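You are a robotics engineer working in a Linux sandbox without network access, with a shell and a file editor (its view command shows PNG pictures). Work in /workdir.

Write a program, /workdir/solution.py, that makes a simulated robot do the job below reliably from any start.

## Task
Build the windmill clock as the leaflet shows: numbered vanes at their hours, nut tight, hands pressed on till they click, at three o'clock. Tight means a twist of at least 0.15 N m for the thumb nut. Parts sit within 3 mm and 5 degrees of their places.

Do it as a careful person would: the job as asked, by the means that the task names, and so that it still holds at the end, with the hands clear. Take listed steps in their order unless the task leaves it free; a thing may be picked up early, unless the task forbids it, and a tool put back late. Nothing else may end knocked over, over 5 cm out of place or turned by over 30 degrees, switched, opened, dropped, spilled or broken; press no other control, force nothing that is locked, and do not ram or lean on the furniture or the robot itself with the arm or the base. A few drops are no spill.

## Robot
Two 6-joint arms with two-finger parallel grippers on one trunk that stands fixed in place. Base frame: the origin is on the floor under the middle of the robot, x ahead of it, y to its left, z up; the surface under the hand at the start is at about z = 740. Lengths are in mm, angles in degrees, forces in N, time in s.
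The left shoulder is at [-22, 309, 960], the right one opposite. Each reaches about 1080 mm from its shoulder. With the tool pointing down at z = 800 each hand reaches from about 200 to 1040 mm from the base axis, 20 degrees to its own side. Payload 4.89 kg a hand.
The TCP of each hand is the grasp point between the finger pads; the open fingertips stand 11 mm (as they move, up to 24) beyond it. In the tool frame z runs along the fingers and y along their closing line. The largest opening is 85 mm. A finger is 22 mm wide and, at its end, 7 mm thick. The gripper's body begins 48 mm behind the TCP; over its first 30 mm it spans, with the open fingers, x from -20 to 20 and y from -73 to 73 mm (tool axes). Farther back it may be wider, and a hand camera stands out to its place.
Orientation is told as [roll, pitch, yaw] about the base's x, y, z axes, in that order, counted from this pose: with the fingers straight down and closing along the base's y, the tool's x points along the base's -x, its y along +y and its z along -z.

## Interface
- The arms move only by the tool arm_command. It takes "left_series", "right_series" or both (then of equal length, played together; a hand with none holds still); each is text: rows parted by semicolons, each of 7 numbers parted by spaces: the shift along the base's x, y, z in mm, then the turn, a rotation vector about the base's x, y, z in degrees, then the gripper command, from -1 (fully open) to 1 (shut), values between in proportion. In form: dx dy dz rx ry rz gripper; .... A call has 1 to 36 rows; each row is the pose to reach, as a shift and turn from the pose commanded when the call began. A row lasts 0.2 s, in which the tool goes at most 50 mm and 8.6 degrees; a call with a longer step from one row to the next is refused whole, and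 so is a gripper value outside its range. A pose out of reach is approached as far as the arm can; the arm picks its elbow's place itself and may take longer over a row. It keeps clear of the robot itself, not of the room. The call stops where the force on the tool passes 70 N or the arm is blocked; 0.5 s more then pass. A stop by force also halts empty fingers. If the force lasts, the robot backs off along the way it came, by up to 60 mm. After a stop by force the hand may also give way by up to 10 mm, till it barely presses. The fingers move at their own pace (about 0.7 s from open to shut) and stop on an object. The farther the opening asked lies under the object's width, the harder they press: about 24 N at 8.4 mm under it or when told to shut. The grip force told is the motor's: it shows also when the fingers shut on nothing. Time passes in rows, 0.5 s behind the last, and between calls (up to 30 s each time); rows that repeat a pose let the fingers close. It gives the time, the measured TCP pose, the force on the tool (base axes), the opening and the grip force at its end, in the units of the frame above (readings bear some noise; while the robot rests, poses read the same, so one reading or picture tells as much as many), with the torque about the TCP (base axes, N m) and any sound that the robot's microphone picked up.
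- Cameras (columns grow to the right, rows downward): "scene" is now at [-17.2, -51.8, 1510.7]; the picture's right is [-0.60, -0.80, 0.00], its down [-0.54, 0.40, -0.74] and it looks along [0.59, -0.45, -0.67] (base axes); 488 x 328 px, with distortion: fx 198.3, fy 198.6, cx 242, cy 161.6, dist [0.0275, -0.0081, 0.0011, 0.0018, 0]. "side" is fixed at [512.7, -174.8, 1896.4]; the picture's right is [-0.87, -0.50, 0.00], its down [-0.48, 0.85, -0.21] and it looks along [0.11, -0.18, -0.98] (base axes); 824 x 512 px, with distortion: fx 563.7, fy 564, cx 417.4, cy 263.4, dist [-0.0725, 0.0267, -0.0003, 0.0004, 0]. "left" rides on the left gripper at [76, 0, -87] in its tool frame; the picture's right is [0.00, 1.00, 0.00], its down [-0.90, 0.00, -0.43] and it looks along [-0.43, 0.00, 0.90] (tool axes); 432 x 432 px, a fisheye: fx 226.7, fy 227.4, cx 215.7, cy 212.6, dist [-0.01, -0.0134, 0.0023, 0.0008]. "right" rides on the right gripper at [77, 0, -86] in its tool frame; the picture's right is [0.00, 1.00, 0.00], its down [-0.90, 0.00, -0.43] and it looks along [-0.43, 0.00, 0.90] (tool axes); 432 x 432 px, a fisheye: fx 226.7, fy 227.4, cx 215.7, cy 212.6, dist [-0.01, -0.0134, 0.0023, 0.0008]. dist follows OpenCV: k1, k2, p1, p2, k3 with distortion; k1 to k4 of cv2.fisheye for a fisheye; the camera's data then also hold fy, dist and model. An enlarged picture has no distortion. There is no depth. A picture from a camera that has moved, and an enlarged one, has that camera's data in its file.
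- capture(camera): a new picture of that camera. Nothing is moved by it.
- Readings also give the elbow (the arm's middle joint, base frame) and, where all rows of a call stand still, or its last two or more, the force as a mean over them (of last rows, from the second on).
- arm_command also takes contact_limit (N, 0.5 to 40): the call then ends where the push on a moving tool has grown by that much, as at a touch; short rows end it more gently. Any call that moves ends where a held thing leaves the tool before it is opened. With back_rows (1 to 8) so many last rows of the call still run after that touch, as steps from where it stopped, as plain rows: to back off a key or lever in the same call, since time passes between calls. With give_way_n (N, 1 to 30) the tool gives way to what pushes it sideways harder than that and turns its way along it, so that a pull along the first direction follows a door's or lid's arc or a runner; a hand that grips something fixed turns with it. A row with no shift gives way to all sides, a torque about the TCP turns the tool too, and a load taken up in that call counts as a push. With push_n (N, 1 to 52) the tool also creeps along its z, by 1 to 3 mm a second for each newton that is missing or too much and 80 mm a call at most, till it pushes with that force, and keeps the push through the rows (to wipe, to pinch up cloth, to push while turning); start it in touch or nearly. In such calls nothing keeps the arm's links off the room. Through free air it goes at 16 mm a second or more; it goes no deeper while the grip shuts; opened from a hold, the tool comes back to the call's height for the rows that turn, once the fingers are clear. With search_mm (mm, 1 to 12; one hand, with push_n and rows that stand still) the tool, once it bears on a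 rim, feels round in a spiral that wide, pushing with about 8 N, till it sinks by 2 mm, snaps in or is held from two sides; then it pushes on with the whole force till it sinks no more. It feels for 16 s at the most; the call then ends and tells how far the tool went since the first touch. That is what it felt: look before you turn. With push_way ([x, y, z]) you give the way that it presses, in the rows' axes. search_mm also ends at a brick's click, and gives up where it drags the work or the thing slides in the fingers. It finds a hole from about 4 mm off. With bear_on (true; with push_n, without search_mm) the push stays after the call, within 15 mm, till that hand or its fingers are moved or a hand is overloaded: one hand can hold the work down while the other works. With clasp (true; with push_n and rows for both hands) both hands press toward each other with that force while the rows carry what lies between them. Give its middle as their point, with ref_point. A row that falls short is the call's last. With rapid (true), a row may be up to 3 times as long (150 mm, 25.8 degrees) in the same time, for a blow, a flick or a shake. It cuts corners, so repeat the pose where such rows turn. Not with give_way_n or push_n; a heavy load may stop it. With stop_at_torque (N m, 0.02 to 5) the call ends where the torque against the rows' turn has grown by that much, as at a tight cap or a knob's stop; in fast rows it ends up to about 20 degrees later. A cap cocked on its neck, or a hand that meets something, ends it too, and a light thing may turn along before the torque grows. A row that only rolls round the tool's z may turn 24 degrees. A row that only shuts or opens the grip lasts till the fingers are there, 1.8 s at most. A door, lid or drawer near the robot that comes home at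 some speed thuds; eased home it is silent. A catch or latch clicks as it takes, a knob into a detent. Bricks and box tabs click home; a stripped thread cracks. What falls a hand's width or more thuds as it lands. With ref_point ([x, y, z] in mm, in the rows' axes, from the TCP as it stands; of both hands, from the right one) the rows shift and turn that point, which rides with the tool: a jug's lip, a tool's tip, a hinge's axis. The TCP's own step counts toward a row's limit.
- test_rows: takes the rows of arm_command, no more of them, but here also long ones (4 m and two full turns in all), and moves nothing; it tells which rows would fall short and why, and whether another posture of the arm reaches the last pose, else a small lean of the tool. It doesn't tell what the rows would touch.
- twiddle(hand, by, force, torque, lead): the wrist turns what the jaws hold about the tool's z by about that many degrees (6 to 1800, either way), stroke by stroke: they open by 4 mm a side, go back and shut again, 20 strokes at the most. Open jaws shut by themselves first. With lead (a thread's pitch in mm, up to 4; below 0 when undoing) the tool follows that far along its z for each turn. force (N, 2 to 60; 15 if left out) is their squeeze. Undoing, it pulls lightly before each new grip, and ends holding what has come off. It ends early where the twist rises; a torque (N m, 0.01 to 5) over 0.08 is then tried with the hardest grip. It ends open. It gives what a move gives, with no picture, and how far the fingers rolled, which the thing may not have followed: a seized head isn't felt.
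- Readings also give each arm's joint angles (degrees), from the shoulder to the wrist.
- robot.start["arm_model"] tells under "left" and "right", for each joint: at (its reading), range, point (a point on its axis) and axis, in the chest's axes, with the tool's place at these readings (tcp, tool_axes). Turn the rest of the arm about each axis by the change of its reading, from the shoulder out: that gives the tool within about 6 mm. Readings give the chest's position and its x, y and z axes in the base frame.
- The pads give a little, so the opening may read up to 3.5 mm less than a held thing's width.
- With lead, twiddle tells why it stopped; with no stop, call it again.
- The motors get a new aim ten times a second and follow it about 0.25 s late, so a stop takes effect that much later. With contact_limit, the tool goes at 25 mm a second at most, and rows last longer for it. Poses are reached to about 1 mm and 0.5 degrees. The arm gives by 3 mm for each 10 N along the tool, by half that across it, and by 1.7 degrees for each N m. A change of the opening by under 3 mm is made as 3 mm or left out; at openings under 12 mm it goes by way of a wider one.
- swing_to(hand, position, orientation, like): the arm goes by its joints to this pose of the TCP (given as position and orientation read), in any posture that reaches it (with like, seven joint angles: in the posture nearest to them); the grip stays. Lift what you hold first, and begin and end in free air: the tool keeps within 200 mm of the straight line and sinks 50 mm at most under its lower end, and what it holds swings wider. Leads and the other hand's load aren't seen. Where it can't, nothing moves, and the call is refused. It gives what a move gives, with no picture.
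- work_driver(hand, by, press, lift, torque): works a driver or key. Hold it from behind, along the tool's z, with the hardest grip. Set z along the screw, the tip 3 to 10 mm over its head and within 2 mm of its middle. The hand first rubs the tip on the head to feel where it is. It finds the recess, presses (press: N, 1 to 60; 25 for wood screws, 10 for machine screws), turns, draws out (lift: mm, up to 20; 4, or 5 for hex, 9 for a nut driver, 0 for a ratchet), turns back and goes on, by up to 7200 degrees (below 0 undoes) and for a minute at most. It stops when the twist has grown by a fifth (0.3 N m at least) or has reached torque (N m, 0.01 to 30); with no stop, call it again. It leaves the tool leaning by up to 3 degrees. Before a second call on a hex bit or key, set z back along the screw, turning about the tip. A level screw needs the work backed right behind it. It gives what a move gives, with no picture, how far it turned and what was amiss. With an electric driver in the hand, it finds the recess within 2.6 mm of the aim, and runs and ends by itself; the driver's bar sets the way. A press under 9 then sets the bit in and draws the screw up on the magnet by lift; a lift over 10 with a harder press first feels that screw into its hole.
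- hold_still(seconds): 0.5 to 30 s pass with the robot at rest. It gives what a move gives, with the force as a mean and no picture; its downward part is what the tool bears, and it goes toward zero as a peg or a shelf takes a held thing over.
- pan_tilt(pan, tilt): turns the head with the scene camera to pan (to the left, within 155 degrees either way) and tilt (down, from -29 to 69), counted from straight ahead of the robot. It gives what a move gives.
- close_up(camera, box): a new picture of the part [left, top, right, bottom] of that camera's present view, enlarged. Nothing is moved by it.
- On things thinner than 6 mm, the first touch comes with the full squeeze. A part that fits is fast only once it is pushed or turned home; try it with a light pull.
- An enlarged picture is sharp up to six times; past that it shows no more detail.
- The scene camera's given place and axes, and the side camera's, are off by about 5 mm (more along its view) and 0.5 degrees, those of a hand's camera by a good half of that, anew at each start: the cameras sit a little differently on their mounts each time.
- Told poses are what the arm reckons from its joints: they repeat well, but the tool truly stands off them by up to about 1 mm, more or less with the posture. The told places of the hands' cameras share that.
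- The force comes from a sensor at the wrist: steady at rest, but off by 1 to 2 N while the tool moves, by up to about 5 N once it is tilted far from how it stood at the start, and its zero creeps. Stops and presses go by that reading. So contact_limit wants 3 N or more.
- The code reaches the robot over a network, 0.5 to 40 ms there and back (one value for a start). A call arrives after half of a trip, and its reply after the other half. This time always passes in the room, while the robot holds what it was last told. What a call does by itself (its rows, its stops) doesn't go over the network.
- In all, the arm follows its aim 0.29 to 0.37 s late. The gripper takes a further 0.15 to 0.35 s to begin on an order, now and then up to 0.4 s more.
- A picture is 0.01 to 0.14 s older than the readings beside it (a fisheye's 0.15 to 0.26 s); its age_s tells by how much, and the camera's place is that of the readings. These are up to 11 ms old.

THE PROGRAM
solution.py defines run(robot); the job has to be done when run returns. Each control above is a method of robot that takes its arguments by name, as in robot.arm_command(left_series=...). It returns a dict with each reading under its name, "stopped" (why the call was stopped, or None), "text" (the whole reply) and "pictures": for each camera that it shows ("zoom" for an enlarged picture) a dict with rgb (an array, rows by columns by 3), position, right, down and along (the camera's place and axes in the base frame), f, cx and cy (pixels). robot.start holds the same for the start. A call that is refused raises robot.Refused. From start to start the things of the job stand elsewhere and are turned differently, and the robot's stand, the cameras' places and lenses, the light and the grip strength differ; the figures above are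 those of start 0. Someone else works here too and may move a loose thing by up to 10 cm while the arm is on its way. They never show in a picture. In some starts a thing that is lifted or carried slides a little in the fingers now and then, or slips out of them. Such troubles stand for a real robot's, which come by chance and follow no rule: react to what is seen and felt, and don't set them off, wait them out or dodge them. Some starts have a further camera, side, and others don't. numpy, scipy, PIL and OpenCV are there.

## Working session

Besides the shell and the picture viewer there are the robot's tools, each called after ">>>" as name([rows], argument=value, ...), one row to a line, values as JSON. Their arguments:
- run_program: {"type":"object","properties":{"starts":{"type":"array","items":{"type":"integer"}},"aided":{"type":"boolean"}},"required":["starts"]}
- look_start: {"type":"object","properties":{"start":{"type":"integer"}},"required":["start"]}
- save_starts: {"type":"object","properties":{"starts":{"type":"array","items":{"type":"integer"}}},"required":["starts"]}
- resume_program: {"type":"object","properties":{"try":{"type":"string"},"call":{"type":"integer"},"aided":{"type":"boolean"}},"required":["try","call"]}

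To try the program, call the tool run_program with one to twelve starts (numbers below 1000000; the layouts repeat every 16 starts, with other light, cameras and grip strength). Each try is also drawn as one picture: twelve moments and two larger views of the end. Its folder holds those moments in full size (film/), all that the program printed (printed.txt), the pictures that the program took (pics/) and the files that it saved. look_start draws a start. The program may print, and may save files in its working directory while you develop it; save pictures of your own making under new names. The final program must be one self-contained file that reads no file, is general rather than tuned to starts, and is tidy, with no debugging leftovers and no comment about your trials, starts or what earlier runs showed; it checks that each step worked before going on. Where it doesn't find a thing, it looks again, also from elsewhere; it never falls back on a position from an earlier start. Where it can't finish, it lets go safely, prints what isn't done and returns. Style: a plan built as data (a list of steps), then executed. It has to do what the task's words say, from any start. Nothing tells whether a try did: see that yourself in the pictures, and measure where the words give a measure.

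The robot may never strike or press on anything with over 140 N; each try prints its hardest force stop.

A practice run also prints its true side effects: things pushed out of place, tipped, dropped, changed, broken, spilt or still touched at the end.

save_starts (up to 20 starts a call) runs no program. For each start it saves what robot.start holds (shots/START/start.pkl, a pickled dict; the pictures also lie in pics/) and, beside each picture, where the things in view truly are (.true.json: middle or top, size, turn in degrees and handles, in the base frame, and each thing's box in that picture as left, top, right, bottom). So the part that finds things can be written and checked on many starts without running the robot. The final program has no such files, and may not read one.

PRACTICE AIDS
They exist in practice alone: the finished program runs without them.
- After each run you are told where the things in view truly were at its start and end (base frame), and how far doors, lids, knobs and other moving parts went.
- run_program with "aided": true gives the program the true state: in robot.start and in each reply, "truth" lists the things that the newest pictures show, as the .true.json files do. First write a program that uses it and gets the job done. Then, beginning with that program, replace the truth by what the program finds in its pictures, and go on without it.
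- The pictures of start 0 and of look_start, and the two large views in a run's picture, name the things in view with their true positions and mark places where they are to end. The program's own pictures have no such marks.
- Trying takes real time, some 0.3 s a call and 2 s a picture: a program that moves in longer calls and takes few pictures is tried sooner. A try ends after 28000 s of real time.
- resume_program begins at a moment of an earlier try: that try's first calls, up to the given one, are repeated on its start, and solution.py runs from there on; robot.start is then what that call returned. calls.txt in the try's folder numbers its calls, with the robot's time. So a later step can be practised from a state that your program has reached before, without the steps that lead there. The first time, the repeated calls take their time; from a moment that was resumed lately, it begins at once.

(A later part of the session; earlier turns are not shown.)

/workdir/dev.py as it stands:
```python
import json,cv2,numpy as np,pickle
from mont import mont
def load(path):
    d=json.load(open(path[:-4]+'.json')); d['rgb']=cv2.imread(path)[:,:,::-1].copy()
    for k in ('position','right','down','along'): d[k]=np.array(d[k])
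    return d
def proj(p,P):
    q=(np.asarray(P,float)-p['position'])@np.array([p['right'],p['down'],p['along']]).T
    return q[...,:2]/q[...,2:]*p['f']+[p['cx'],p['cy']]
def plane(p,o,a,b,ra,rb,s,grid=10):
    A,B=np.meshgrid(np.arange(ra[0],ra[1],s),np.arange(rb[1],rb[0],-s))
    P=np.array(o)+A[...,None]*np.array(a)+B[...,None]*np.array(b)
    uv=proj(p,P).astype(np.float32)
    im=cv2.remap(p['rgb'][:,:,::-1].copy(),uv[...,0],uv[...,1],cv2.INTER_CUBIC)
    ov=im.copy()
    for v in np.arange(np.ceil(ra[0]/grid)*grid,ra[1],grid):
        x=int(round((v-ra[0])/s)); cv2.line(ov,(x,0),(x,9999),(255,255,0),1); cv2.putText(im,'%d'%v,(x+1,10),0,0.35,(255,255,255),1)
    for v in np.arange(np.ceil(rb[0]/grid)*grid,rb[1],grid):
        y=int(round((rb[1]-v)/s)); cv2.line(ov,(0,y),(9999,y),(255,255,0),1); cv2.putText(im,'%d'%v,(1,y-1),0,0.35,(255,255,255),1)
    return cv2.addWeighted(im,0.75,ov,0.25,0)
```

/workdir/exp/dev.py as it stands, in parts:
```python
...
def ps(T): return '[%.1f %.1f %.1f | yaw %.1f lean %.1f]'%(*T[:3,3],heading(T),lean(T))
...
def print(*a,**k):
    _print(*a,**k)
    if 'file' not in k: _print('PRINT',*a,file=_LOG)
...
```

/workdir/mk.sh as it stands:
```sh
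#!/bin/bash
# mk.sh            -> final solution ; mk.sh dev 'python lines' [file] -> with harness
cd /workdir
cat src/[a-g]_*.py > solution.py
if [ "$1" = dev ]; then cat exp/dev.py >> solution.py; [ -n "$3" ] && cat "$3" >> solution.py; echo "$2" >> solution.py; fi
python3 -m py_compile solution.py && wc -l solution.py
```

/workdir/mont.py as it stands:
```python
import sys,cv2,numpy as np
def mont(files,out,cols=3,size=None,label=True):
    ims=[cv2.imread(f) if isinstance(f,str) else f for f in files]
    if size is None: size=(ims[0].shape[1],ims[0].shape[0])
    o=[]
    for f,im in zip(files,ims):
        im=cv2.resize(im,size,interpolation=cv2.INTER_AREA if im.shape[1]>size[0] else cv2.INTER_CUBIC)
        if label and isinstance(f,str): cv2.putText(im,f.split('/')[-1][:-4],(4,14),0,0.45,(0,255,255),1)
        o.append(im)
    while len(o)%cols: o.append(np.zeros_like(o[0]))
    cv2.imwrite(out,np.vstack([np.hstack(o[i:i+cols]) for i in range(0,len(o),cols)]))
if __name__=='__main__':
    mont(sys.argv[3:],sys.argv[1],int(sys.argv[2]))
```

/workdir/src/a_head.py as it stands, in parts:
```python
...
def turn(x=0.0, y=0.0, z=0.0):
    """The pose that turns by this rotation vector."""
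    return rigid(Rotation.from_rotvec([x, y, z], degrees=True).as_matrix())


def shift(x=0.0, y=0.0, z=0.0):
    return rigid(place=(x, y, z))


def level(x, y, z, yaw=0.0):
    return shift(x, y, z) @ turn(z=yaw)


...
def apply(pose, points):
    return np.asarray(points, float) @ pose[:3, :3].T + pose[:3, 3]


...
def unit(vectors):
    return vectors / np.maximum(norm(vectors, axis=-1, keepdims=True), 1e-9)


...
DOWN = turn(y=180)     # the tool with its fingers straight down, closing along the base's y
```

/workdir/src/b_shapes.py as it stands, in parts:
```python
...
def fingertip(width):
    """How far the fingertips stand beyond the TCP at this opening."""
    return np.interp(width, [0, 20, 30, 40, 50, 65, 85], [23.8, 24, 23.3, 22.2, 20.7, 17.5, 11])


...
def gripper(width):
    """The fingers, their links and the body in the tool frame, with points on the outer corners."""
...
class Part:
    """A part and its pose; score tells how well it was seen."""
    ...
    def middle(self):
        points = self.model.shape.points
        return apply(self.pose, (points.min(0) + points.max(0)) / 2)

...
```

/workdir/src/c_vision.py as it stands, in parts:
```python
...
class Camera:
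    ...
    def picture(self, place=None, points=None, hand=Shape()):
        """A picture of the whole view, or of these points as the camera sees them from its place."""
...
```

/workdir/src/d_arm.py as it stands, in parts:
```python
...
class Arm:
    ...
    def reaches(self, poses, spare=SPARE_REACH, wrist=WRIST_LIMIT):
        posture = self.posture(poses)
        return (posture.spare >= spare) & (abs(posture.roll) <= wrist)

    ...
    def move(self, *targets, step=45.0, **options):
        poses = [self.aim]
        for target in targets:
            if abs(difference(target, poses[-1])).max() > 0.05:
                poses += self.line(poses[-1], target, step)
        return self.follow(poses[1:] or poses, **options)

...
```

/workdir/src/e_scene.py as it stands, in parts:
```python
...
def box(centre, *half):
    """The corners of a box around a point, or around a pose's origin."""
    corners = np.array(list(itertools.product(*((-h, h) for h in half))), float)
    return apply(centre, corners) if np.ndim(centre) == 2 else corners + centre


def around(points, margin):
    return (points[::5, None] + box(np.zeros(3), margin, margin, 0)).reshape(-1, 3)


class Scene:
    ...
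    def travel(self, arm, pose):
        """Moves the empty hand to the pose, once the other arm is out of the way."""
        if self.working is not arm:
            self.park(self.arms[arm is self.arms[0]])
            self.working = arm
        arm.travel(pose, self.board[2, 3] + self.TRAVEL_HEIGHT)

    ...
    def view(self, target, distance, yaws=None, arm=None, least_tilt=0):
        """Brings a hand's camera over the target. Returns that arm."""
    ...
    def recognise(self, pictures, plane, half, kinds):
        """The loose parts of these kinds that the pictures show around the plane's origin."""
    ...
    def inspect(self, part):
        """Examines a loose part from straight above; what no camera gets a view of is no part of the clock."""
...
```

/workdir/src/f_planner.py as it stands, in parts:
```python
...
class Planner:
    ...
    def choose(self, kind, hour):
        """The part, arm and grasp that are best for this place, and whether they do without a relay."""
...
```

View /workdir/runs/039_start112/film.png

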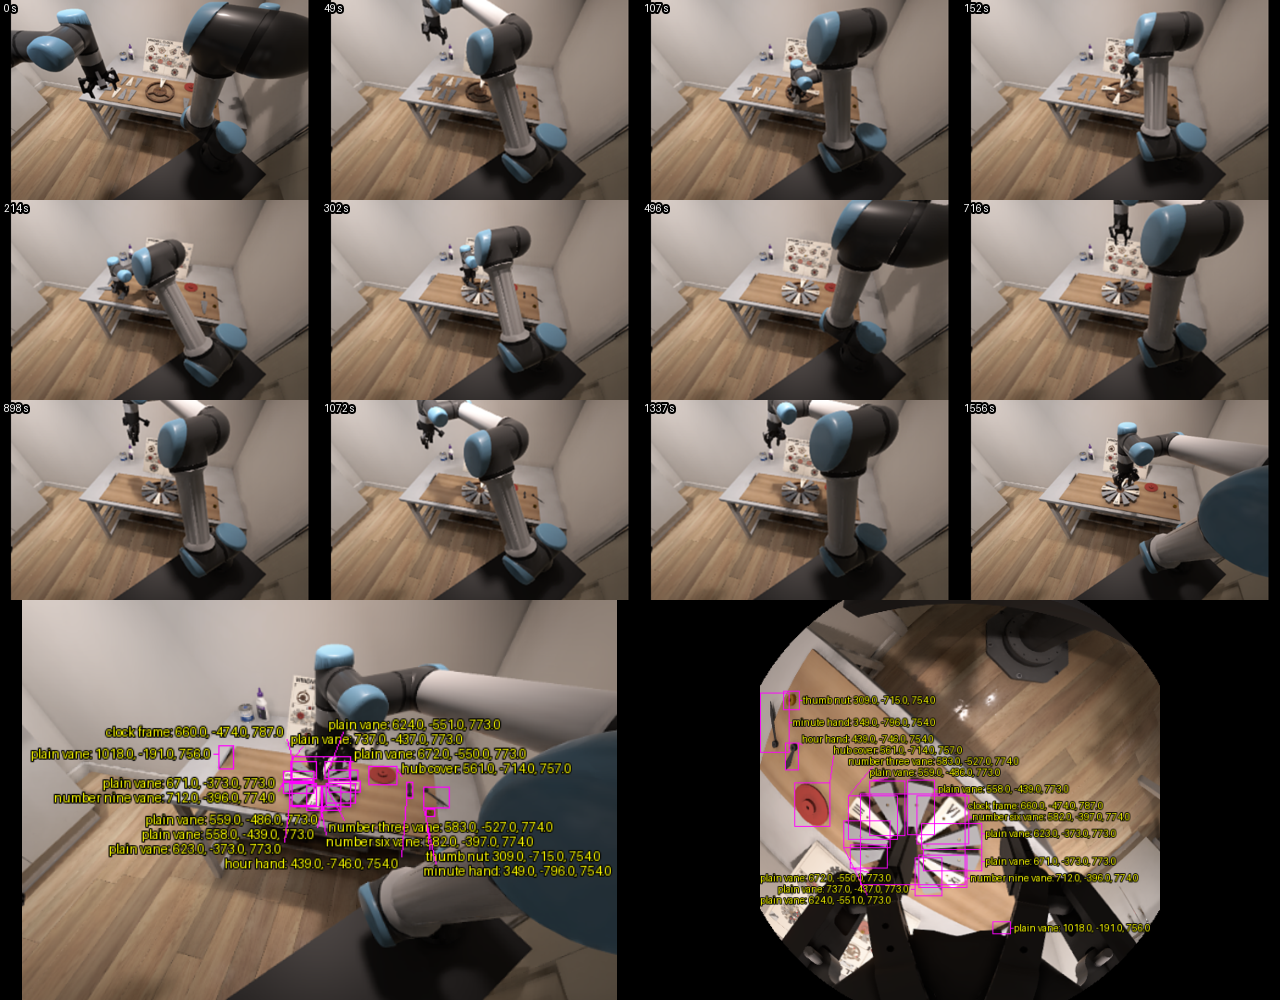

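```bash
cd /workdir && ls runs | tr '\n' ' '; echo; grep "choose\|STEP\|PRINT" runs/036_start0/log.txt | cut -c1-220 | sed -n 1,45p
```

```text
002_start1 003_start8 004_start8 005_start8 006_start8 007_start8 008_start8 009_start8 010_start8 011_start8 012_start13 012_start14 012_start3 012_start8 013_start8 014_start8 015_start0 015_start13 016_start1 016_start10 016_start2 016_start4 016_start5 016_start6 016_start7 016_start9 017_start9 018_start0 018_start2 018_start6 018_start9 019_start9 020_start2 021_start2 022_start2 023_start2 024_start2 025_start2 026_start2 027_start2 028_start2 029_start2 030_start2 031_start2 032_start0 032_start1 032_start10 032_start13 032_start14 032_start5 032_start6 032_start7 033_start1 034_start1 035_start11 035_start12 035_start15 035_start2 035_start3 035_start4 035_start6 035_start8 035_start9 036_start0 036_start17 036_start18 036_start2 036_start21 036_start23 036_start26 036_start29 036_start30 036_start6 037_start1 037_start17 037_start33 037_start49 038_start1 038_start17 038_start49 039_start103 039_start104 039_start106 039_start107 039_start108 039_start109 039_start112 039_start117 039_start17 039_start30 
STEP 0 look round call 0
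STEP 1 draw frame near call 34
STEP 2 set vane (III at 3) call 34
  == choose (('III', 3), '[900.7 -314.8 752.3 | yaw 134.7 lean 2.1]', 'right', '[15.0 -0.0 23.7 | yaw -0.0 lean 0.0]', 0.0, 40, 56, np.True_) cpu 0.1
STEP 3 set vane (VI at 6) call 48
  == choose (('VI', 6), '[391.8 -599.2 750.4 | yaw 134.6 lean 0.0]', 'right', '[15.0 -0.0 23.7 | yaw -0.0 lean 0.0]', 0.0, 40, 56, np.True_) cpu 0.0
STEP 4 set vane (IX at 9) call 65
  == choose (('IX', 9), '[835.2 -155.1 754.1 | yaw -44.9 lean 3.2]', 'right', '[15.0 0.0 23.7 | yaw 180.0 lean 0.0]', 0.0, 40, 56, np.True_) cpu 0.0
  == choose (('IX', 9), '[836.0 -155.3 750.4 | yaw -45.4 lean 0.0]', 'right', '[15.0 0.0 23.7 | yaw 180.0 lean 0.0]', 0.0, 40, 56, np.True_) cpu 0.0
STEP 5 set vane (plain at 1) call 85
  == choose (('plain', 1), '[854.4 -361.5 750.4 | yaw -45.3 lean 0.0]', 'right', '[15.0 0.0 23.7 | yaw 180.0 lean 0.0]', 0.0, 40, 56, np.True_) cpu 0.0
STEP 6 set vane (plain at 2) call 99
  == choose (('plain', 2), '[742.0 -247.8 750.4 | yaw -45.3 lean 0.0]', 'right', '[15.0 0.0 23.7 | yaw 180.0 lean 0.0]', 0.0, 40, 56, np.True_) cpu 0.0
STEP 7 set vane (plain at 4) call 113
  == choose (('plain', 4), '[437.2 -554.8 755.4 | yaw -46.8 lean 7.8]', 'right', '[15.0 0.0 23.7 | yaw 180.0 lean 0.0]', 0.0, 40, 56, np.True_) cpu 0.0
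  == choose (('plain', 4), '[438.2 -552.9 749.7 | yaw -45.5 lean 1.7]', 'right', '[15.0 0.0 23.7 | yaw 180.0 lean 0.0]', 0.0, 40, 56, np.True_) cpu 0.0
STEP 8 set vane (plain at 5) call 130
  == choose (('plain', 5), '[789.0 -201.1 750.4 | yaw 134.7 lean 0.0]', 'right', '[15.0 -0.0 23.7 | yaw -0.0 lean 0.0]', 0.0, 40, 56, np.True_) cpu 0.0
STEP 9 set vane (plain at 7) call 144
  == choose (('plain', 7), '[948.1 -268.5 750.4 | yaw -45.4 lean 0.0]', 'right', '[15.0 0.0 23.7 | yaw 180.0 lean 0.0]', 0.0, 40, 56, np.True_) cpu 0.0
  == choose (('plain', 7), '[934.2 -331.5 750.2 | yaw -48.5 lean 2.8]', 'right', '[15.0 0.0 23.7 | yaw 180.0 lean 0.0]', 0.0, 40, 56, np.True_) cpu 0.0
  == choose (('plain', 7), '[934.4 -331.6 750.4 | yaw -48.6 lean 0.0]', 'right', '[15.0 0.0 23.7 | yaw 180.0 lean 0.0]', 0.0, 40, 56, np.True_) cpu 0.0
STEP 10 set vane (plain at 8) call 174
  == choose (('plain', 8), '[344.9 -645.6 750.4 | yaw -45.4 lean 0.0]', 'right', '[15.0 0.0 23.7 | yaw 180.0 lean 0.0]', 0.0, 40, 56, np.True_) cpu 0.0
STEP 11 set vane (plain at 10) call 192
  == choose (('plain', 10), '[934.0 -93.3 750.8 | yaw -121.2 lean 3.9]', 'right', '[17.3 -0.0 24.8 | yaw -0.0 lean 6.0]', 1.7999999999999998, 40, 56, np.True_) cpu 0.0
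  == choose (('plain', 10), '[934.8 -93.9 750.4 | yaw -121.5 lean 0.0]', 'right', '[17.3 -0.0 24.8 | yaw -0.0 lean 6.0]', 1.7999999999999998, 40, 56, np.True_) cpu 0.0
STEP 12 set vane (plain at 11) call 213
  == choose (('plain', 11), '[1022.7 -180.9 752.7 | yaw -43.9 lean 16.6]', 'right', '[-25.7 -5.8 24.0 | yaw -12.7 lean 39.7]', 68.55, 29, 41, np.False_) cpu 0.0
  == choose None cpu 0.0
  == choose None cpu 0.0
  == choose None cpu 0.0
  == choose None cpu 0.0
  == choose None cpu 0.0
  == choose None cpu 0.0
  == choose (('plain', 11), '[989.8 -212.9 750.4 | yaw -52.3 lean 0.0]', 'right', '[1.7 0.0 26.2 | yaw -0.0 lean 36.0]', 18.799999999999997, 37, 53, np.False_) cpu 0.0
  == choose (('plain', 11), '[857.0 -309.3 750.3 | yaw 14.6 lean 0.0]', 'right', '[15.0 0.0 23.7 | yaw 180.0 lean 0.0]', 0.0, 40, 56, np.True_) cpu 0.0
PRINT set vane (plain at 11): the wheel is not where it was
STEP 12 set vane (plain at 11) call 303
  == choose (('plain', 11), '[856.1 -422.4 750.3 | yaw 74.6 lean 0.0]', 'right', '[15.0 0.0 23.7 | yaw 180.0 lean 0.0]', 0.0, 40, 56, np.True_) cpu 0.0
STEP 13 check parts call 317
STEP 14 set cover (cover at 12) call 331
  == choose (('cover', 12), '[560.7 -714.0 750.4 | yaw -40.1 lean 0.0]', 'right', '[-0.0 -0.0 28.8 | yaw -150.0 lean 0.0]', 0.0, 40, 56, np.True_) cpu 0.0
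  == choose (('cover', 12), '[556.8 -717.6 750.4 | yaw 20.0 lean 0.0]', 'right', '[-0.0 0.0 28.8 | yaw 150.0 lean 0.0]', 0.0, 40, 56, np.True_) cpu 0.0
STEP 15 start nut (nut at 12) call 348
```

```bash
cd /workdir && cat lab.py tmp/v2.py tmp/p1s.sh; ls tmp shots | head -120 | tr '\n' ' '
```

```text
import pickle,json,time,glob,sys
from mont import mont
def load(*names):
    g={}
    exec(compile(''.join(open(f'/workdir/src/{n}.py').read() for n in names),'sol','exec'),g); return g
globals().update({k:v for k,v in load('a_head','b_shapes','c_vision').items() if not k.startswith('__')})
class Cam:
    def __init__(s,mount=np.eye(4)): s.mount=mount
def pic(d,cam):
    hand=gripper(d['width']).at(d['tool']) if 'tool' in d else Shape()
    p=Picture(d,cam,hand); p.rgb=d['rgb']; return p
def overlay(p,items,k=2,others=Shape()):
    im=cv2.resize(p.rgb[:,:,::-1],None,fx=k,fy=k,interpolation=cv2.INTER_CUBIC)
    for shape,pose in items:
        P,_=shape.edges(apply(inv(pose),p.place[:3,3])); P=apply(pose,P); P=P[p.shows(P)&~others.hides(P,p.place[:3,3])]
        for u in p.project(P): cv2.circle(im,(int((u[0]*k+(k-1)/2)*16),int((u[1]*k+(k-1)/2)*16)),14,(0,255,0),-1,cv2.LINE_AA,4)
    return im
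def ps(T): return '[%.1f %.1f %.1f | yaw %.1f lean %.1f]'%(*T[:3,3],heading(T),lean(T))
G=load('a_head','b_shapes','c_vision','d_arm','e_scene','f_planner','g_job'); globals().update({k:v for k,v in G.items() if not k.startswith('__')})
class FakeRobot:
    def __init__(s,n): s.start=pickle.load(open(f'/workdir/shots/{n%16}/start.pkl','rb'))
def truth(n):
    T={}
    for f in glob.glob(f'/workdir/shots/{n%16}/pics/*.true.json'):
        for t in json.load(open(f))['things']: T[(t['name'],tuple(t['centre']))]=t
    return list(T.values())
NAMES={'plain vane':'plain','number three vane':'III','number six vane':'VI','number nine vane':'IX','hub cover':'cover','thumb nut':'nut','hour hand':'hour hand','minute hand':'minute hand'}
def rundata(run): return pickle.load(open(f'/workdir/runs/{run}/dev.pkl','rb'))
def runpic(run,call,D=None):
    D=D or rundata(run); d=dict([m for m in D['meta'] if m['call']==call][0])
    files=sorted(glob.glob(f'/workdir/runs/{run}/pics/*_zoom.png'),key=lambda f:int(f.split('/')[-1].split('_')[0]))[-len(D['meta']):]
    d['rgb']=cv2.imread(files[[m['call'] for m in D['meta']].index(call)])[:,:,::-1].copy()
    p=pic(d,Cam(d.get('mount',np.eye(4)))); p.d=d; return p
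def clock_of(mounted): return FRAME+joined(MODELS[k].shape.at(seat(k,h)) for k,h in mounted)
def sheet(ims,cols=3,size=520,out='/workdir/tmp/a.png'):
    ims=[cv2.copyMakeBorder(cv2.resize(i,None,fx=size/max(i.shape[:2]),fy=size/max(i.shape[:2]),interpolation=cv2.INTER_AREA),0,size,0,size,0)[:size,:size] for i in ims]
    ims+=[0*ims[0]]*(-len(ims)%cols)
    cv2.imwrite(out,np.vstack([np.hstack(ims[k:k+cols]) for k in range(0,len(ims),cols)]))
def auto(p,k=2):
    d=p.d; items=[]; others=Shape()
    if d.get('load'): items.append((MODELS[d['load'][0]].shape,d['tool']@d['load'][1])); others=items[0][0].at(items[0][1])
    im=overlay(p,items+[(MODELS[k_].shape,T) for k_,T in d['loose']],k)
    im2=overlay(p,[(clock_of(d['mounted']),d['wheel'])],k,others)
    m=(im2[...,1]>200)&(im2[...,0]<80)&(im2[...,2]<80); im[m]=(255,255,0)
    return im
class FakeLink:
    def __init__(s,start): s.robot=type('R',(),{'start':start})(); s.reading=start
def scene_at(run,call,D=None):
    D=D or rundata(run); d=[m for m in D['meta'] if m['call']==call][0]
    S=Scene(FakeLink(D['start'])); S.wheel,S.board,S.mounted=d['wheel'],d['board'],list(d['mounted']); S.loose=[Part(k,T) for k,T in d['loose']]
    return S
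import sys
from lab import *
ims=[]
for a in sys.argv[1].split(','):
    R,c=a.split(':'); D=rundata(R); calls=[m['call'] for m in D['meta']]
    ims.append(auto(runpic(R,min(calls,key=lambda k:abs(k-int(c))),D)))
sheet(ims,int(sys.argv[2]) if len(sys.argv)>2 else 3,int(sys.argv[3]) if len(sys.argv)>3 else 560)
python3 < tmp/p1.py 2>&1 | python3 -c "
import sys,re
for l in sys.stdin:
    s=l.strip()
    items=re.split(r' \| (?=[a-zA-Z]+[0-9]+:|draw)',s)
    print(items[0][:140]); print('     ','\n      '.join(i for i in items[1:] if 'RELAY' in i or 'RAKE' in i or 'NONE' in i or re.search(r'p(1[2-9]|2[0-9]|3[0-9]|4[0-9]|5[0-9])',i)))
"
shots: 0 1 10 11 12 13 14 15 2 3 4 5 6 7 8 9  tmp: a.png cal.pkl e1.py e2.py e3.py e4.py e5.py e6.py e7.py ed.py h1.py h2.py h3.py h4.py h5.py h6.py h7.py h8.py h9.py layouts.pkl m0.png m1.png mount8.pkl p1.py p1s.sh p2.py p3.py par.pkl r1.py slips.py src_bak1 src_bak2 src_bak3 t1.py t2.py t3.py t4.py t5.py t6.py t7.py t8.py t9.py v.py v2.py w1.py w2.py x.py 
```

```bash
cd /workdir && awk '/^STEP 12/{f=1} f' runs/036_start0/log.txt | grep -v " pic " | cut -c1-250 | head -75; python3 - 039_start112:197,039_start112:201,039_start112:216,039_start112:247,039_start112:243,039_start112:257 3 520 < tmp/v2.py
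```

```text
STEP 12 set vane (plain at 11) call 213
  == choose (('plain', 11), '[1022.7 -180.9 752.7 | yaw -43.9 lean 16.6]', 'right', '[-25.7 -5.8 24.0 | yaw -12.7 lean 39.7]', 68.55, 29, 41, np.False_) cpu 0.0
#214 t336/508 arm_ r approach<take  (872.6 -290.4 875.9) (-9.1 -13.0 -17.6) w 40.7 F (-0.3 0.2 -0.3) Mz 0.0  
#215 t340/512 arm_ r approach<take  (979.8 -151.7 875.5) (-6.8 34.9 125.6) w 40.7 F (0.5 0.8 0.2) Mz -0.07  
#216 t341/513 arm_ r approach<take  (984.9 -144.2 812.9) (-1.6 36.4 135.1) w 40.7 F (0.5 0.6 0.8) Mz -0.07  
  == examine ('plain', '[1026.4 -180.4 745.6 | yaw -44.7 lean 18.2]', np.float64(0.76), '(3.7 0.5 -7.1 -3.2 -1.5 -0.8)') cpu 0.2
  == choose None cpu 0.0
#219 t348/519 arm_ r view<inspect  (974.6 -178.5 903.9) (-8.0 -19.4 -7.1) w 40.7 F (0.8 0.5 -0.5) Mz -0.05  
#220 t352/523 arm_ r view<inspect  (965.0 -210.4 930.9) (3.6 9.5 -144.7) w 40.7 F (0.3 0.2 -0.4) Mz 0.0  
  == examine ('plain', '[1026.7 -179.3 747.4 | yaw -44.6 lean 14.6]', np.float64(0.78), '(0.3 1.0 1.9 4.1 -0.5 0.2)') cpu 0.3
  == choose None cpu 0.0
  == raking ('right', '[1046.7 -158.8 769.9 | yaw -134.6 lean 36.0]', '(-49.1 -49.9 0.0)') cpu 0.3
#223 t358/530 arm_ r rake<approach  (1018.0 -181.0 888.3) (21.0 -21.0 -4.1) w 0.0 F (0.6 0.4 -0.6) Mz 0.02  
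#224 t361/532 arm_ r rake<approach  (1034.4 -171.4 794.0) (-0.1 -36.1 45.6) w 0.0 F (0.6 0.4 0.3) Mz 0.04  
#225 t363/535 arm_ r rake<approach {'contact_limit': 5} (1046.5 -159.1 769.0) (-0.1 -36.0 45.6) w 0.0 F (0.5 0.5 0.1) Mz 0.03  
#226 t366/542 arm_ r rake<approach {'contact_limit': 8} (1023.8 -183.4 770.4) (-0.1 -35.9 45.5) w 0.0 F (1.2 -0.3 1.4) Mz 0.09  STOP stopped in row 9 (right hand): the force on the tool changed by as much as was asked; the commanded pose now lies on 
#227 t367/545 arm_ r rake<approach  (1009.9 -197.0 798.3) (-0.1 -36.1 45.6) w 0.0 F (1.0 0.3 -0.3) Mz 0.05  
#228 t371/549 arm_ r view<survey  (849.5 -247.5 1153.6) (8.6 -5.2 -45.8) w 0.0 F (0.4 -0.4 -0.4) Mz 0.01  
     fit survey 834 0.77 [647.0 -460.8 750.4 | yaw -45.4 lean 0.0] (-1.8 -1.7 -0.0 -0.0 0.0 -0.1)
  == survey ((np.float64(19.948415193078052), np.float64(350.0), 0), [('minute hand', '[399.4 -792.9 750.4 | yaw -177.6 lean 0.0]', np.float64(0.86)), ('nut', '[309.7 -714.1 750.4 | yaw -47.7 lean 0.0]', np.float64(0.82)), ('hour hand', '[416.0 -722.
  == choose None cpu 0.0
#234 t384/574 arm_ r view<inspect  (965.1 -224.5 938.7) (6.7 7.7 -125.5) w 0.0 F (0.2 0.0 -0.2) Mz 0.01  
  == examine ('plain', '[1020.1 -185.5 746.4 | yaw -53.4 lean 22.0]', np.float64(0.75), '(3.2 1.0 -5.6 -2.1 0.5 -0.5)') cpu 0.2
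  == choose None cpu 0.0
  == raking ('right', '[1038.0 -163.1 768.5 | yaw 51.6 lean 36.0]', '(-43.4 -54.9 0.0)') cpu 0.3
#237 t387/579 arm_ r rake<approach  (1027.8 -176.9 792.6) (-0.1 35.9 -128.3) w 0.0 F (1.0 0.6 0.1) Mz 0.05  
#238 t390/582 arm_ r rake<approach {'contact_limit': 5} (1038.8 -162.9 768.3) (-0.2 35.9 -128.4) w 0.0 F (0.8 0.5 -0.2) Mz 0.08  
#239 t392/589 arm_ r rake<approach {'contact_limit': 8} (1022.8 -183.7 768.5) (-0.1 35.9 -128.4) w 0.0 F (0.7 0.6 -0.5) Mz 0.03  STOP stopped in row 8 (right hand): the force on the tool changed by as much as was asked; the commanded pose now lies on
#240 t393/594 arm_ r rake<approach  (1009.7 -199.0 796.7) (0.0 36.0 -128.4) w 0.0 F (0.7 0.6 -0.5) Mz 0.04  
#241 t397/598 arm_ r view<survey  (847.7 -249.4 1153.3) (8.7 -5.3 -45.8) w 0.0 F (-0.1 0.0 -0.9) Mz -0.01  
     fit survey 834 0.78 [646.0 -461.7 750.4 | yaw -45.4 lean 0.0] (-1.0 -1.0 -0.0 -0.0 0.0 0.0)
  == survey ((np.float64(19.73930094108931), np.float64(350.0), 0), [('minute hand', '[399.4 -792.9 750.4 | yaw -177.6 lean 0.0]', np.float64(0.86)), ('nut', '[309.7 -714.1 750.4 | yaw -47.7 lean 0.0]', np.float64(0.82)), ('hour hand', '[416.0 -722.3
  == choose None cpu 0.0
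#247 t411/623 arm_ r view<inspect  (965.1 -228.0 938.5) (6.5 7.8 -125.4) w 0.0 F (0.4 0.4 0.3) Mz -0.01  
  == examine ('plain', '[1020.1 -189.4 746.9 | yaw -53.3 lean 22.8]', np.float64(0.72), '(2.9 0.5 -5.0 -2.4 0.4 -0.6)') cpu 0.2
  == choose None cpu 0.0
  == raking ('right', '[1044.0 -171.3 768.9 | yaw -143.3 lean 30.0]', '(-56.1 -41.8 0.0)') cpu 0.3
#250 t417/632 arm_ r rake<approach  (1026.7 -184.1 880.6) (7.4 -27.2 20.3) w 0.0 F (0.5 -0.2 -0.2) Mz 0.03  
#251 t419/634 arm_ r rake<approach  (1032.7 -179.6 794.7) (0.0 -30.2 36.6) w 0.0 F (1.1 0.1 0.2) Mz 0.07  
#252 t421/636 arm_ r rake<approach {'contact_limit': 5} (1044.9 -171.4 768.3) (0.1 -30.1 36.5) w 0.0 F (0.5 0.1 0.0) Mz 0.05  
#253 t423/642 arm_ r rake<approach {'contact_limit': 8} (1024.4 -185.6 768.6) (-0.1 -30.4 36.7) w 0.0 F (0.6 0.2 -0.4) Mz 0.03  STOP stopped in row 7 (right hand): the force on the tool changed by as much as was asked; the commanded pose now lies on 
#254 t424/644 arm_ r rake<approach  (1010.3 -196.7 798.9) (0.2 -30.0 36.5) w 0.0 F (0.7 0.3 -0.5) Mz 0.02  
#255 t428/648 arm_ r view<survey  (846.5 -251.2 1153.2) (8.7 -5.2 -46.0) w 0.0 F (0.4 0.5 -0.7) Mz -0.01  
     fit survey 834 0.86 [643.7 -463.3 750.4 | yaw -45.4 lean 0.0] (-2.3 -1.6 -0.0 -0.0 0.0 -0.0)
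  == survey ((np.float64(20.60319391292296), np.float64(350.0), 0), [('plain', '[989.8 -212.9 750.4 | yaw -52.3 lean 0.0]', np.float64(0.9)), ('minute hand', '[399.4 -792.9 750.4 | yaw -177.6 lean 0.0]', np.float64(0.86)), ('nut', '[309.7 -714.1 750.
  == choose (('plain', 11), '[989.8 -212.9 750.4 | yaw -52.3 lean 0.0]', 'right', '[1.7 0.0 26.2 | yaw -0.0 lean 36.0]', 18.799999999999997, 37, 53, np.False_) cpu 0.0
#261 t443/673 arm_ r approach<take  (952.3 -203.7 923.6) (-17.6 25.1 93.4) w 52.8 F (0.3 0.3 -0.2) Mz -0.03  
#262 t445/675 arm_ r approach<take  (975.0 -193.0 812.8) (0.2 35.9 127.9) w 52.8 F (0.5 0.5 0.0) Mz -0.06  
  == examine ('plain', '[990.9 -212.7 750.4 | yaw -52.2 lean 0.0]', np.float64(0.92), '(1.1 0.3 -0.0 0.0 -0.0 0.1)') cpu 0.0
#265 t447/678 arm_ r take<bring  (983.2 -202.6 795.7) (0.1 35.9 127.9) w 52.8 F (0.2 0.6 -0.1) Mz -0.05  
#266 t449/679 arm_ r take<bring {'contact_limit': 7} (992.0 -214.1 776.4) (0.1 35.9 127.9) w 52.8 F (0.2 0.9 0.3) Mz -0.06  
#267 t451/684 arm_ r set_opening<take  (992.0 -214.1 776.4) (0.1 35.9 127.8) w 36.3 F (0.3 0.6 0.1) Mz -0.05  
  == free_spot [857.0 -309.3 750.3 | yaw 14.6 lean 0.0] cpu 0.3
#268 t456/691 arm_ r carry<set_down  (929.1 -259.3 835.3) (-5.5 -29.5 -9.6) w 36.3 F (0.8 0.3 -0.8) Mz -0.05  
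#269 t460/696 arm_ r carry<set_down  (865.8 -303.7 804.8) (12.5 32.9 -146.1) w 36.1 F (1.0 0.8 0.0) Mz -0.01  
#270 t461/698 arm_ r carry<set_down  (858.4 -308.8 794.7) (0.3 35.9 -165.3) w 36.1 F (1.1 0.4 -0.2) Mz 0.02  
#271 t464/703 arm_ r set_down<bring {'contact_limit': 4} (858.6 -308.7 776.3) (0.3 35.9 -165.2) w 36.1 F (0.5 0.2 0.9) Mz 0.04  STOP stopped in row 10 (right hand): the force on the tool changed by as much as was asked; the commanded pose now lies on
#272 t466/706 arm_ r set_opening<let_go  (858.6 -308.7 776.3) (0.3 35.9 -165.2) w 46.0 F (0.9 0.2 0.1) Mz 0.04  
#273 t467/708 arm_ r let_go<set_down  (833.6 -315.7 812.3) (0.3 35.9 -165.2) w 46.0 F (0.9 0.0 -0.1) Mz 0.03  
  == choose (('plain', 11), '[857.0 -309.3 750.3 | yaw 14.6 lean 0.0]', 'right', '[15.0 0.0 23.7 | yaw 180.0 lean 0.0]', 0.0, 40, 56, np.True_) cpu 0.0
#274 t472/712 arm_ r approach<take  (863.3 -307.3 875.6) (4.8 -5.9 -22.7) w 56.1 F (0.0 0.1 -0.6) Mz 0.02  
#275 t474/714 arm_ r approach<take  (871.4 -305.1 818.6) (0.3 0.0 14.9) w 56.1 F (-0.4 0.1 0.0) Mz 0.01  
  == examine ('plain', '[856.3 -310.5 750.4 | yaw 14.4 lean 0.0]', np.float64(0.9), '(-0.7 -1.2 0.1 0.0 -0.0 -0.2)') cpu 0.0
#278 t476/717 arm_ r take<bring  (870.8 -306.5 798.5) (0.3 0.0 14.8) w 56.1 F (-0.5 0.1 0.0) Mz 0.01  
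#279 t478/719 arm_ r take<bring {'contact_limit': 7} (870.5 -306.3 774.4) (0.3 0.0 14.8) w 56.1 F (-0.3 0.2 0.1) Mz 0.0  
#280 t480/723 arm_ r set_opening<take  (870.5 -306.3 774.4) (0.3 0.0 14.9) w 39.6 F (-0.0 0.1 -0.1) Mz 0.0  
#281 t483/727 arm_ r carry<bring  (755.4 -487.7 812.5) (0.4 0.0 -14.4) w 39.6 F (0.2 0.3 -0.6) Mz -0.01  
     fit measure_load 264 0.73 [740.5 -484.7 788.4 | yaw -15.5 lean 0.2] (-0.6 -0.4 -0.0 0.0 0.0 -0.4)
     fit track_wheel 4338 0.17 [651.4 -462.0 750.3 | yaw -45.3 lean 0.0] (-1.1 -1.6 0.0 -0.0 -0.0 -0.2)
     fit track_wheel 4338 0.13 [652.6 -461.4 750.3 | yaw -53.1 lean 0.0] (0.1 -1.1 -0.0 -0.0 0.0 -0.0)
     fit track_wheel 4338 0.18 [652.6 -460.0 750.3 | yaw -48.8 lean 0.0] (0.1 0.4 0.0 -0.0 -0.0 0.3)
     fit track_wheel 4338 0.15 [653.4 -460.8 750.3 | yaw -41.3 lean 0.0] (0.9 -0.4 0.0 -0.0 -0.0 -0.2)
     fit track_wheel 4338 0.14 [652.7 -460.2 750.3 | yaw -37.7 lean 0.0] (0.2 0.2 0.0 -0.0 -0.0 -0.6)
PRINT set vane (plain at 11): the wheel is not where it was
  == free_spot [856.1 -422.4 750.3 | yaw 74.6 lean 0.0] cpu 0.3
```

View /workdir/tmp/a.png

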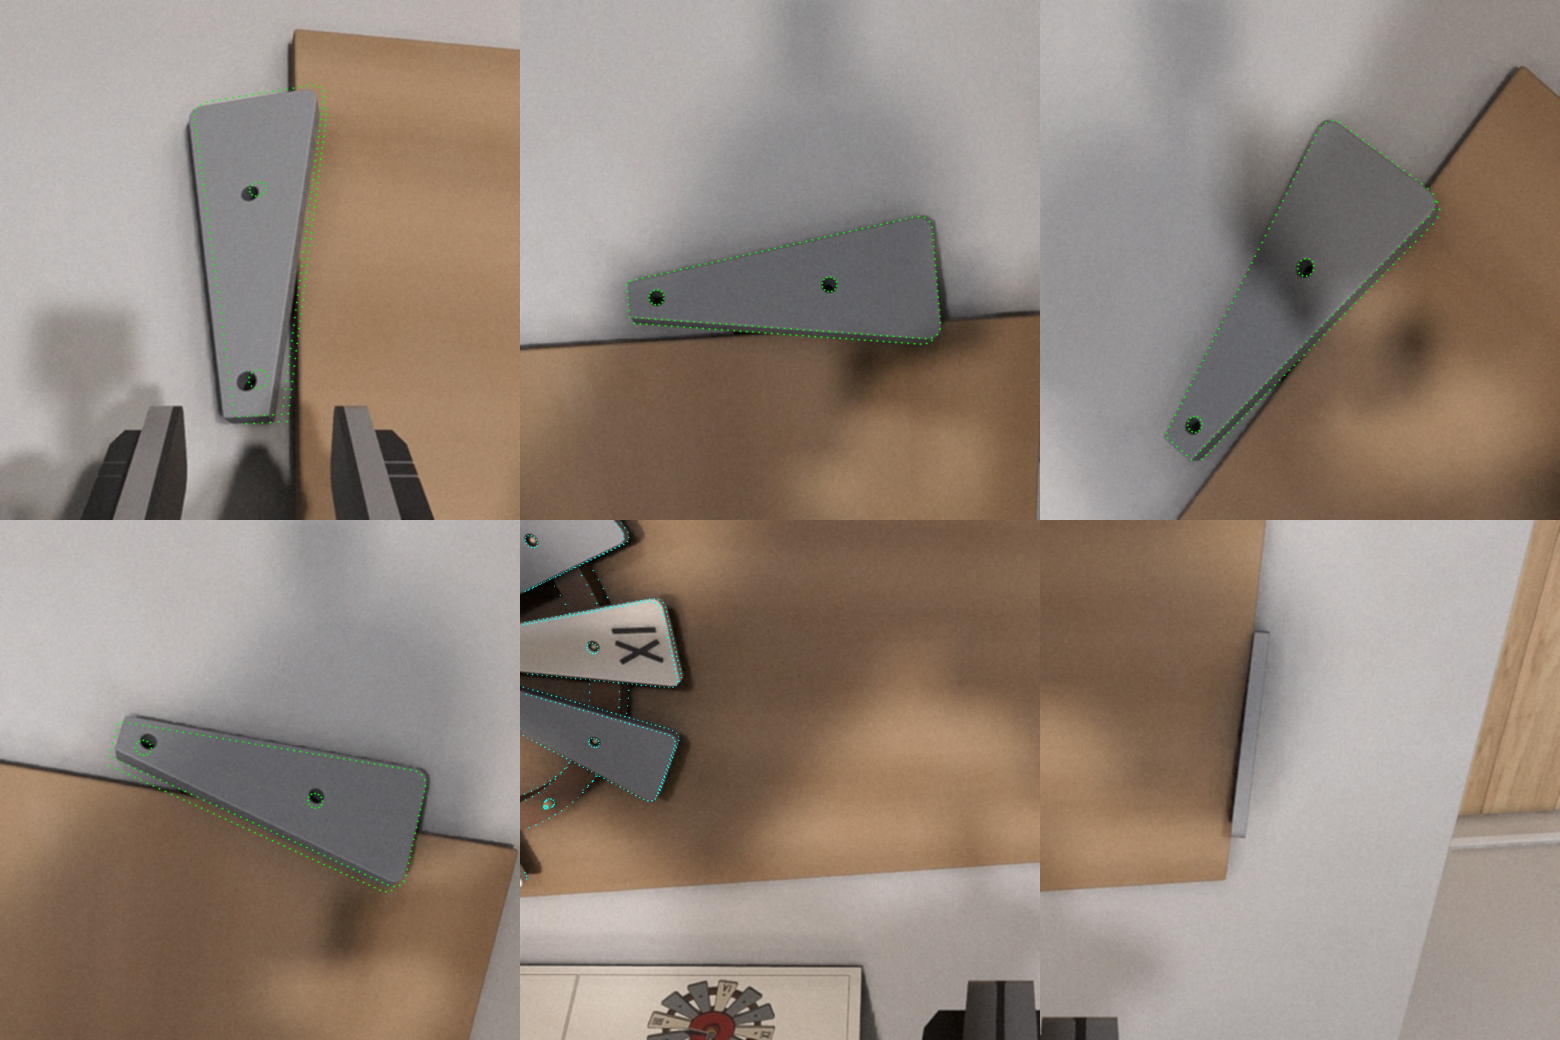

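```bash
cd /workdir && cat > exp/drag.py <<'E'

def EXPERIMENT(job):
    S=job.scene
    part=[p for p in S.loose if p.kind=='plain'][0]
    part=S.inspect(part); arm=S.working
    for rnd,(direction,length,force) in enumerate(((125,40,4),(125,40,7),(135,40,3))):
        print('before',ps(part.pose))
        spot=apply(part.pose,(0,0,8.8))
        outward=np.cross((0,0,-1),unit((spot-arm.base)*(1,1,0)))
        b=np.degrees(np.arctan2(*(spot-arm.base)[1::-1]))
        for tilt in range(0,50,3):
            tool=shift(*spot)@turn(*outward*tilt)@turn(z=b)@DOWN@shift(z=-fingertip(0))
            tips=apply(tool,gripper(0).points); low=tips[tips[:,2]<tips[:,2].min()+0.5].mean(0)
            tool=shift(*(spot-low))@tool
            if arm.reaches(shift(z=35)@tool): break
        print('tilt',tilt)
        arm.opening=0
        S.travel(arm,shift(z=25)@tool)
        arm.picture(around(part.points,30))
        arm.move(shift(z=-6)@tool,step=3,contact_limit=3)
        stroke=length*np.array([np.cos(np.radians(direction)),np.sin(np.radians(direction)),0])
        arm.move(shift(*stroke)@arm.aim,step=4,push_n=force,push_way=[0,0,-1])
        arm.picture(around(part.points,60))
        arm.aim=arm.pose
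        arm.move(shift(z=30)@arm.aim)
        S.loose.remove(part)
        guess=Part('plain',shift(*stroke*0.9)@part.pose); S.loose.append(guess)
        v=S.view(guess.middle,280)
        pics=[v.picture(box(guess.middle,130,130,0))]
        found=S.recognise(pics,level(*guess.middle[:2],745),(120,120),['plain'])
        S.loose.remove(guess); part=found[0]; S.loose.append(part)
        print('after',ps(part.pose),part.score)
        c=job.planner.choose('plain',11); print(c[2] and (ps(c[2].tool),c[2].cost))
E
./mk.sh dev 'RESUME=("039_start112",192)' exp/drag.py; grep -n "call 192\|^192\| 192" runs/039_start112/calls.txt | head -3
```

```text
1894 solution.py
192:192 303.9 s close_up
```

>>> resume_program(try="039_start112", call=192)

```text
start 112: the program ran to its end; ended at 371 s after 36 calls; force stops 0; side effects: none; picture: runs/040_start112/film.png
truly, at the start (base frame, mm): plain vane middle [439.0, -551.0, 753.0], turned -135.0 degrees; plain vane middle [743.0, -247.0, 753.0], turned -135.0 degrees; number three vane middle [902.0, -314.0, 754.0], turned 45.0 degrees; plain vane middle [345.0, -645.0, 753.0], turned -135.0 degrees; plain vane middle [789.0, -201.0, 753.0], turned 45.0 degrees; number six vane middle [392.0, -598.0, 754.0], turned 45.0 degrees; plain vane middle [934.0, -92.0, 753.0], turned 149.0 degrees; plain vane middle [856.0, -360.0, 753.0], turned -135.0 degrees; number nine vane middle [836.0, -154.0, 754.0], turned -135.0 degrees; plain vane middle [949.0, -267.0, 753.0], turned -135.0 degrees; plain vane middle [1027.0, -177.0, 749.0], turned -135.0 degrees; hub cover middle [562.0, -712.0, 757.0], turned 20.0 degrees; thumb nut middle [311.0, -713.0, 754.0], turned 162.0 degrees; hour hand middle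 [440.0, -744.0, 754.0], turned -45.0 degrees; minute hand middle [351.0, -794.0, 754.0], turned 93.0 degrees
truly, at the end (base frame, mm): plain vane middle [674.0, -549.0, 773.0], turned -164.0 degrees; plain vane middle [560.0, -485.0, 773.0], turned 106.0 degrees; number three vane middle [584.0, -526.0, 774.0], turned 135.0 degrees; plain vane middle [672.0, -371.0, 773.0], turned -14.0 degrees; plain vane middle [560.0, -437.0, 773.0], turned 75.0 degrees; number six vane middle [583.0, -395.0, 774.0], turned 45.0 degrees; plain vane middle [738.0, -435.0, 773.0], turned -74.0 degrees; plain vane middle [626.0, -549.0, 773.0], turned 165.0 degrees; number nine vane middle [714.0, -394.0, 774.0], turned -44.0 degrees; plain vane middle [624.0, -371.0, 773.0], turned 15.0 degrees; plain vane middle [1026.0, -177.0, 749.0], turned -135.0 degrees; hub cover middle [562.0, -712.0, 757.0], turned 20.0 degrees; thumb nut middle [311.0, -713.0, 754.0], turned 162.0 degrees; hour hand middle [440.0, -744.0, 754.0], turned -45.0 degrees; minute hand middle [351.0, -794.0, 754.0], turned 93.0 degrees
before [1025.0 -178.1 744.9 | yaw -44.5 lean 18.5]
tilt 24
after [1026.9 -174.9 749.8 | yaw -43.8 lean 0.0] 0.7297507596010221
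('[-38.5 0.0 25.5 | yaw -0.0 lean 48.0]', 63.4)
before [1026.9 -174.9 749.8 | yaw -43.8 lean 0.0]
tilt 24
after [1026.2 -175.1 749.8 | yaw -43.9 lean 0.0] 0.6971525194115955
('[-38.5 0.0 25.5 | yaw -0.0 lean 48.0]', 63.4)
before [1026.2 -175.1 749.8 | yaw -43.9 lean 0.0]
tilt 24
after [1024.7 -176.7 745.4 | yaw -43.9 lean 15.3] 0.6829930134232256
None
reached step 12 of 22 calls 228 t 371.3 real 519
```

```bash
cd /workdir && cut -c1-250 runs/040_start112/log.txt | head -50; python3 - 040_start112:199,040_start112:203,040_start112:207,040_start112:210,040_start112:214,040_start112:224 3 520 < tmp/v2.py
```

```text
#193 t306/381 arm_ r view<inspect  (969.6 -216.8 936.5) (6.7 7.8 -123.6) w 48.8 F (-0.3 0.5 -0.2) Mz 0.0  
#195 pic right examine<inspect
  == examine ('plain', '[1025.0 -178.1 744.9 | yaw -44.5 lean 18.5]', np.float64(0.77), '(2.5 0.8 -5.0 -1.8 -0.4 -0.6)') cpu 0.4
PRINT before [1025.0 -178.1 744.9 | yaw -44.5 lean 18.5]
PRINT tilt 24
#196 t313/389 arm_ r EXPERIMENT<run  (1026.9 -176.3 804.2) (0.3 -23.7 14.2) w 0.0 F (-0.4 1.5 0.7) Mz -0.07  
#198 pic right EXPERIMENT<run
#199 t316/396 arm_ r EXPERIMENT<run {'contact_limit': 3} (1026.9 -175.8 780.9) (0.3 -23.7 14.1) w 0.0 F (-0.6 1.7 1.4) Mz -0.09  STOP stopped in row 11 (right hand): the force on the tool changed by as much as was asked; the commanded pose now lies o
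#200 t320/409 arm_ r EXPERIMENT<run {'push_n': 4, 'push_way': [0, 0, -1]} (1004.1 -143.1 776.6) (0.3 -23.7 14.2) w 0.0 F (0.1 0.9 1.3) Mz -0.06  
#202 pic right EXPERIMENT<run
#203 t322/417 arm_ r EXPERIMENT<run  (1003.8 -143.2 805.6) (0.3 -23.6 14.1) w 0.0 F (-0.5 1.7 -0.2) Mz -0.1  
#204 t326/422 arm_ r view<EXPERIMENT  (943.2 -133.7 931.7) (-8.0 6.2 143.8) w 0.0 F (-0.1 1.0 -0.2) Mz -0.03  
#206 pic right EXPERIMENT<run
PRINT after [1026.9 -174.9 749.8 | yaw -43.8 lean 0.0] 0.7297507596010221
  == choose (('plain', 11), '[1026.9 -174.9 749.8 | yaw -43.8 lean 0.0]', 'right', '[-38.5 0.0 25.5 | yaw -0.0 lean 48.0]', 63.4, 26, 42, np.False_) cpu 0.1
PRINT ('[-38.5 0.0 25.5 | yaw -0.0 lean 48.0]', 63.4)
PRINT before [1026.9 -174.9 749.8 | yaw -43.8 lean 0.0]
PRINT tilt 24
#207 t334/433 arm_ r EXPERIMENT<run  (1027.0 -175.4 809.4) (-0.1 -24.0 14.5) w 0.0 F (-0.5 1.3 0.5) Mz -0.06  
#209 pic right EXPERIMENT<run
#210 t338/440 arm_ r EXPERIMENT<run {'contact_limit': 3} (1027.3 -175.3 780.7) (-0.1 -24.0 14.5) w 0.0 F (0.1 1.5 1.3) Mz -0.07  STOP stopped in row 12 (right hand): the force on the tool changed by as much as was asked; the commanded pose now lies o
#211 t342/458 arm_ r EXPERIMENT<run {'push_n': 7, 'push_way': [0, 0, -1]} (1005.0 -143.2 776.3) (-0.2 -24.2 14.5) w 0.0 F (2.0 0.2 5.1) Mz -0.06  
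#213 pic right EXPERIMENT<run
#214 t344/466 arm_ r EXPERIMENT<run  (1004.1 -142.7 803.7) (-0.1 -24.0 14.5) w 0.0 F (0.0 1.6 0.0) Mz -0.1  
#215 t349/472 arm_ r view<EXPERIMENT  (943.7 -131.4 934.5) (-7.8 6.3 144.1) w 0.0 F (-0.4 0.7 -0.3) Mz -0.01  
#217 pic right EXPERIMENT<run
PRINT after [1026.2 -175.1 749.8 | yaw -43.9 lean 0.0] 0.6971525194115955
  == choose (('plain', 11), '[1026.2 -175.1 749.8 | yaw -43.9 lean 0.0]', 'right', '[-38.5 0.0 25.5 | yaw -0.0 lean 48.0]', 63.4, 26, 42, np.False_) cpu 0.0
PRINT ('[-38.5 0.0 25.5 | yaw -0.0 lean 48.0]', 63.4)
PRINT before [1026.2 -175.1 749.8 | yaw -43.9 lean 0.0]
PRINT tilt 24
#218 t356/483 arm_ r EXPERIMENT<run  (1026.4 -175.2 809.8) (0.0 -24.0 14.3) w 0.0 F (-0.1 1.4 0.4) Mz -0.07  
#220 pic right EXPERIMENT<run
#221 t360/490 arm_ r EXPERIMENT<run {'contact_limit': 3} (1026.3 -175.1 780.6) (0.0 -24.0 14.3) w 0.0 F (-0.1 1.4 1.1) Mz -0.05  STOP stopped in row 12 (right hand): the force on the tool changed by as much as was asked; the commanded pose now lies o
#222 t363/503 arm_ r EXPERIMENT<run {'push_n': 3, 'push_way': [0, 0, -1]} (997.9 -146.5 778.5) (-0.1 -24.0 14.3) w 0.0 F (0.3 0.9 2.2) Mz -0.06  
#224 pic right EXPERIMENT<run
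#225 t366/511 arm_ r EXPERIMENT<run  (997.8 -146.9 807.9) (0.0 -24.0 14.3) w 0.0 F (-0.3 1.3 -0.1) Mz -0.09  
#226 t370/516 arm_ r view<EXPERIMENT  (938.9 -136.1 937.1) (-8.0 6.1 143.6) w 0.0 F (-0.2 0.9 -0.3) Mz -0.02  
#228 pic right EXPERIMENT<run
PRINT after [1024.7 -176.7 745.4 | yaw -43.9 lean 15.3] 0.6829930134232256
  == choose None cpu 0.0
PRINT None
PRINT reached step 12 of 22 calls 228 t 371.3 real 519
```

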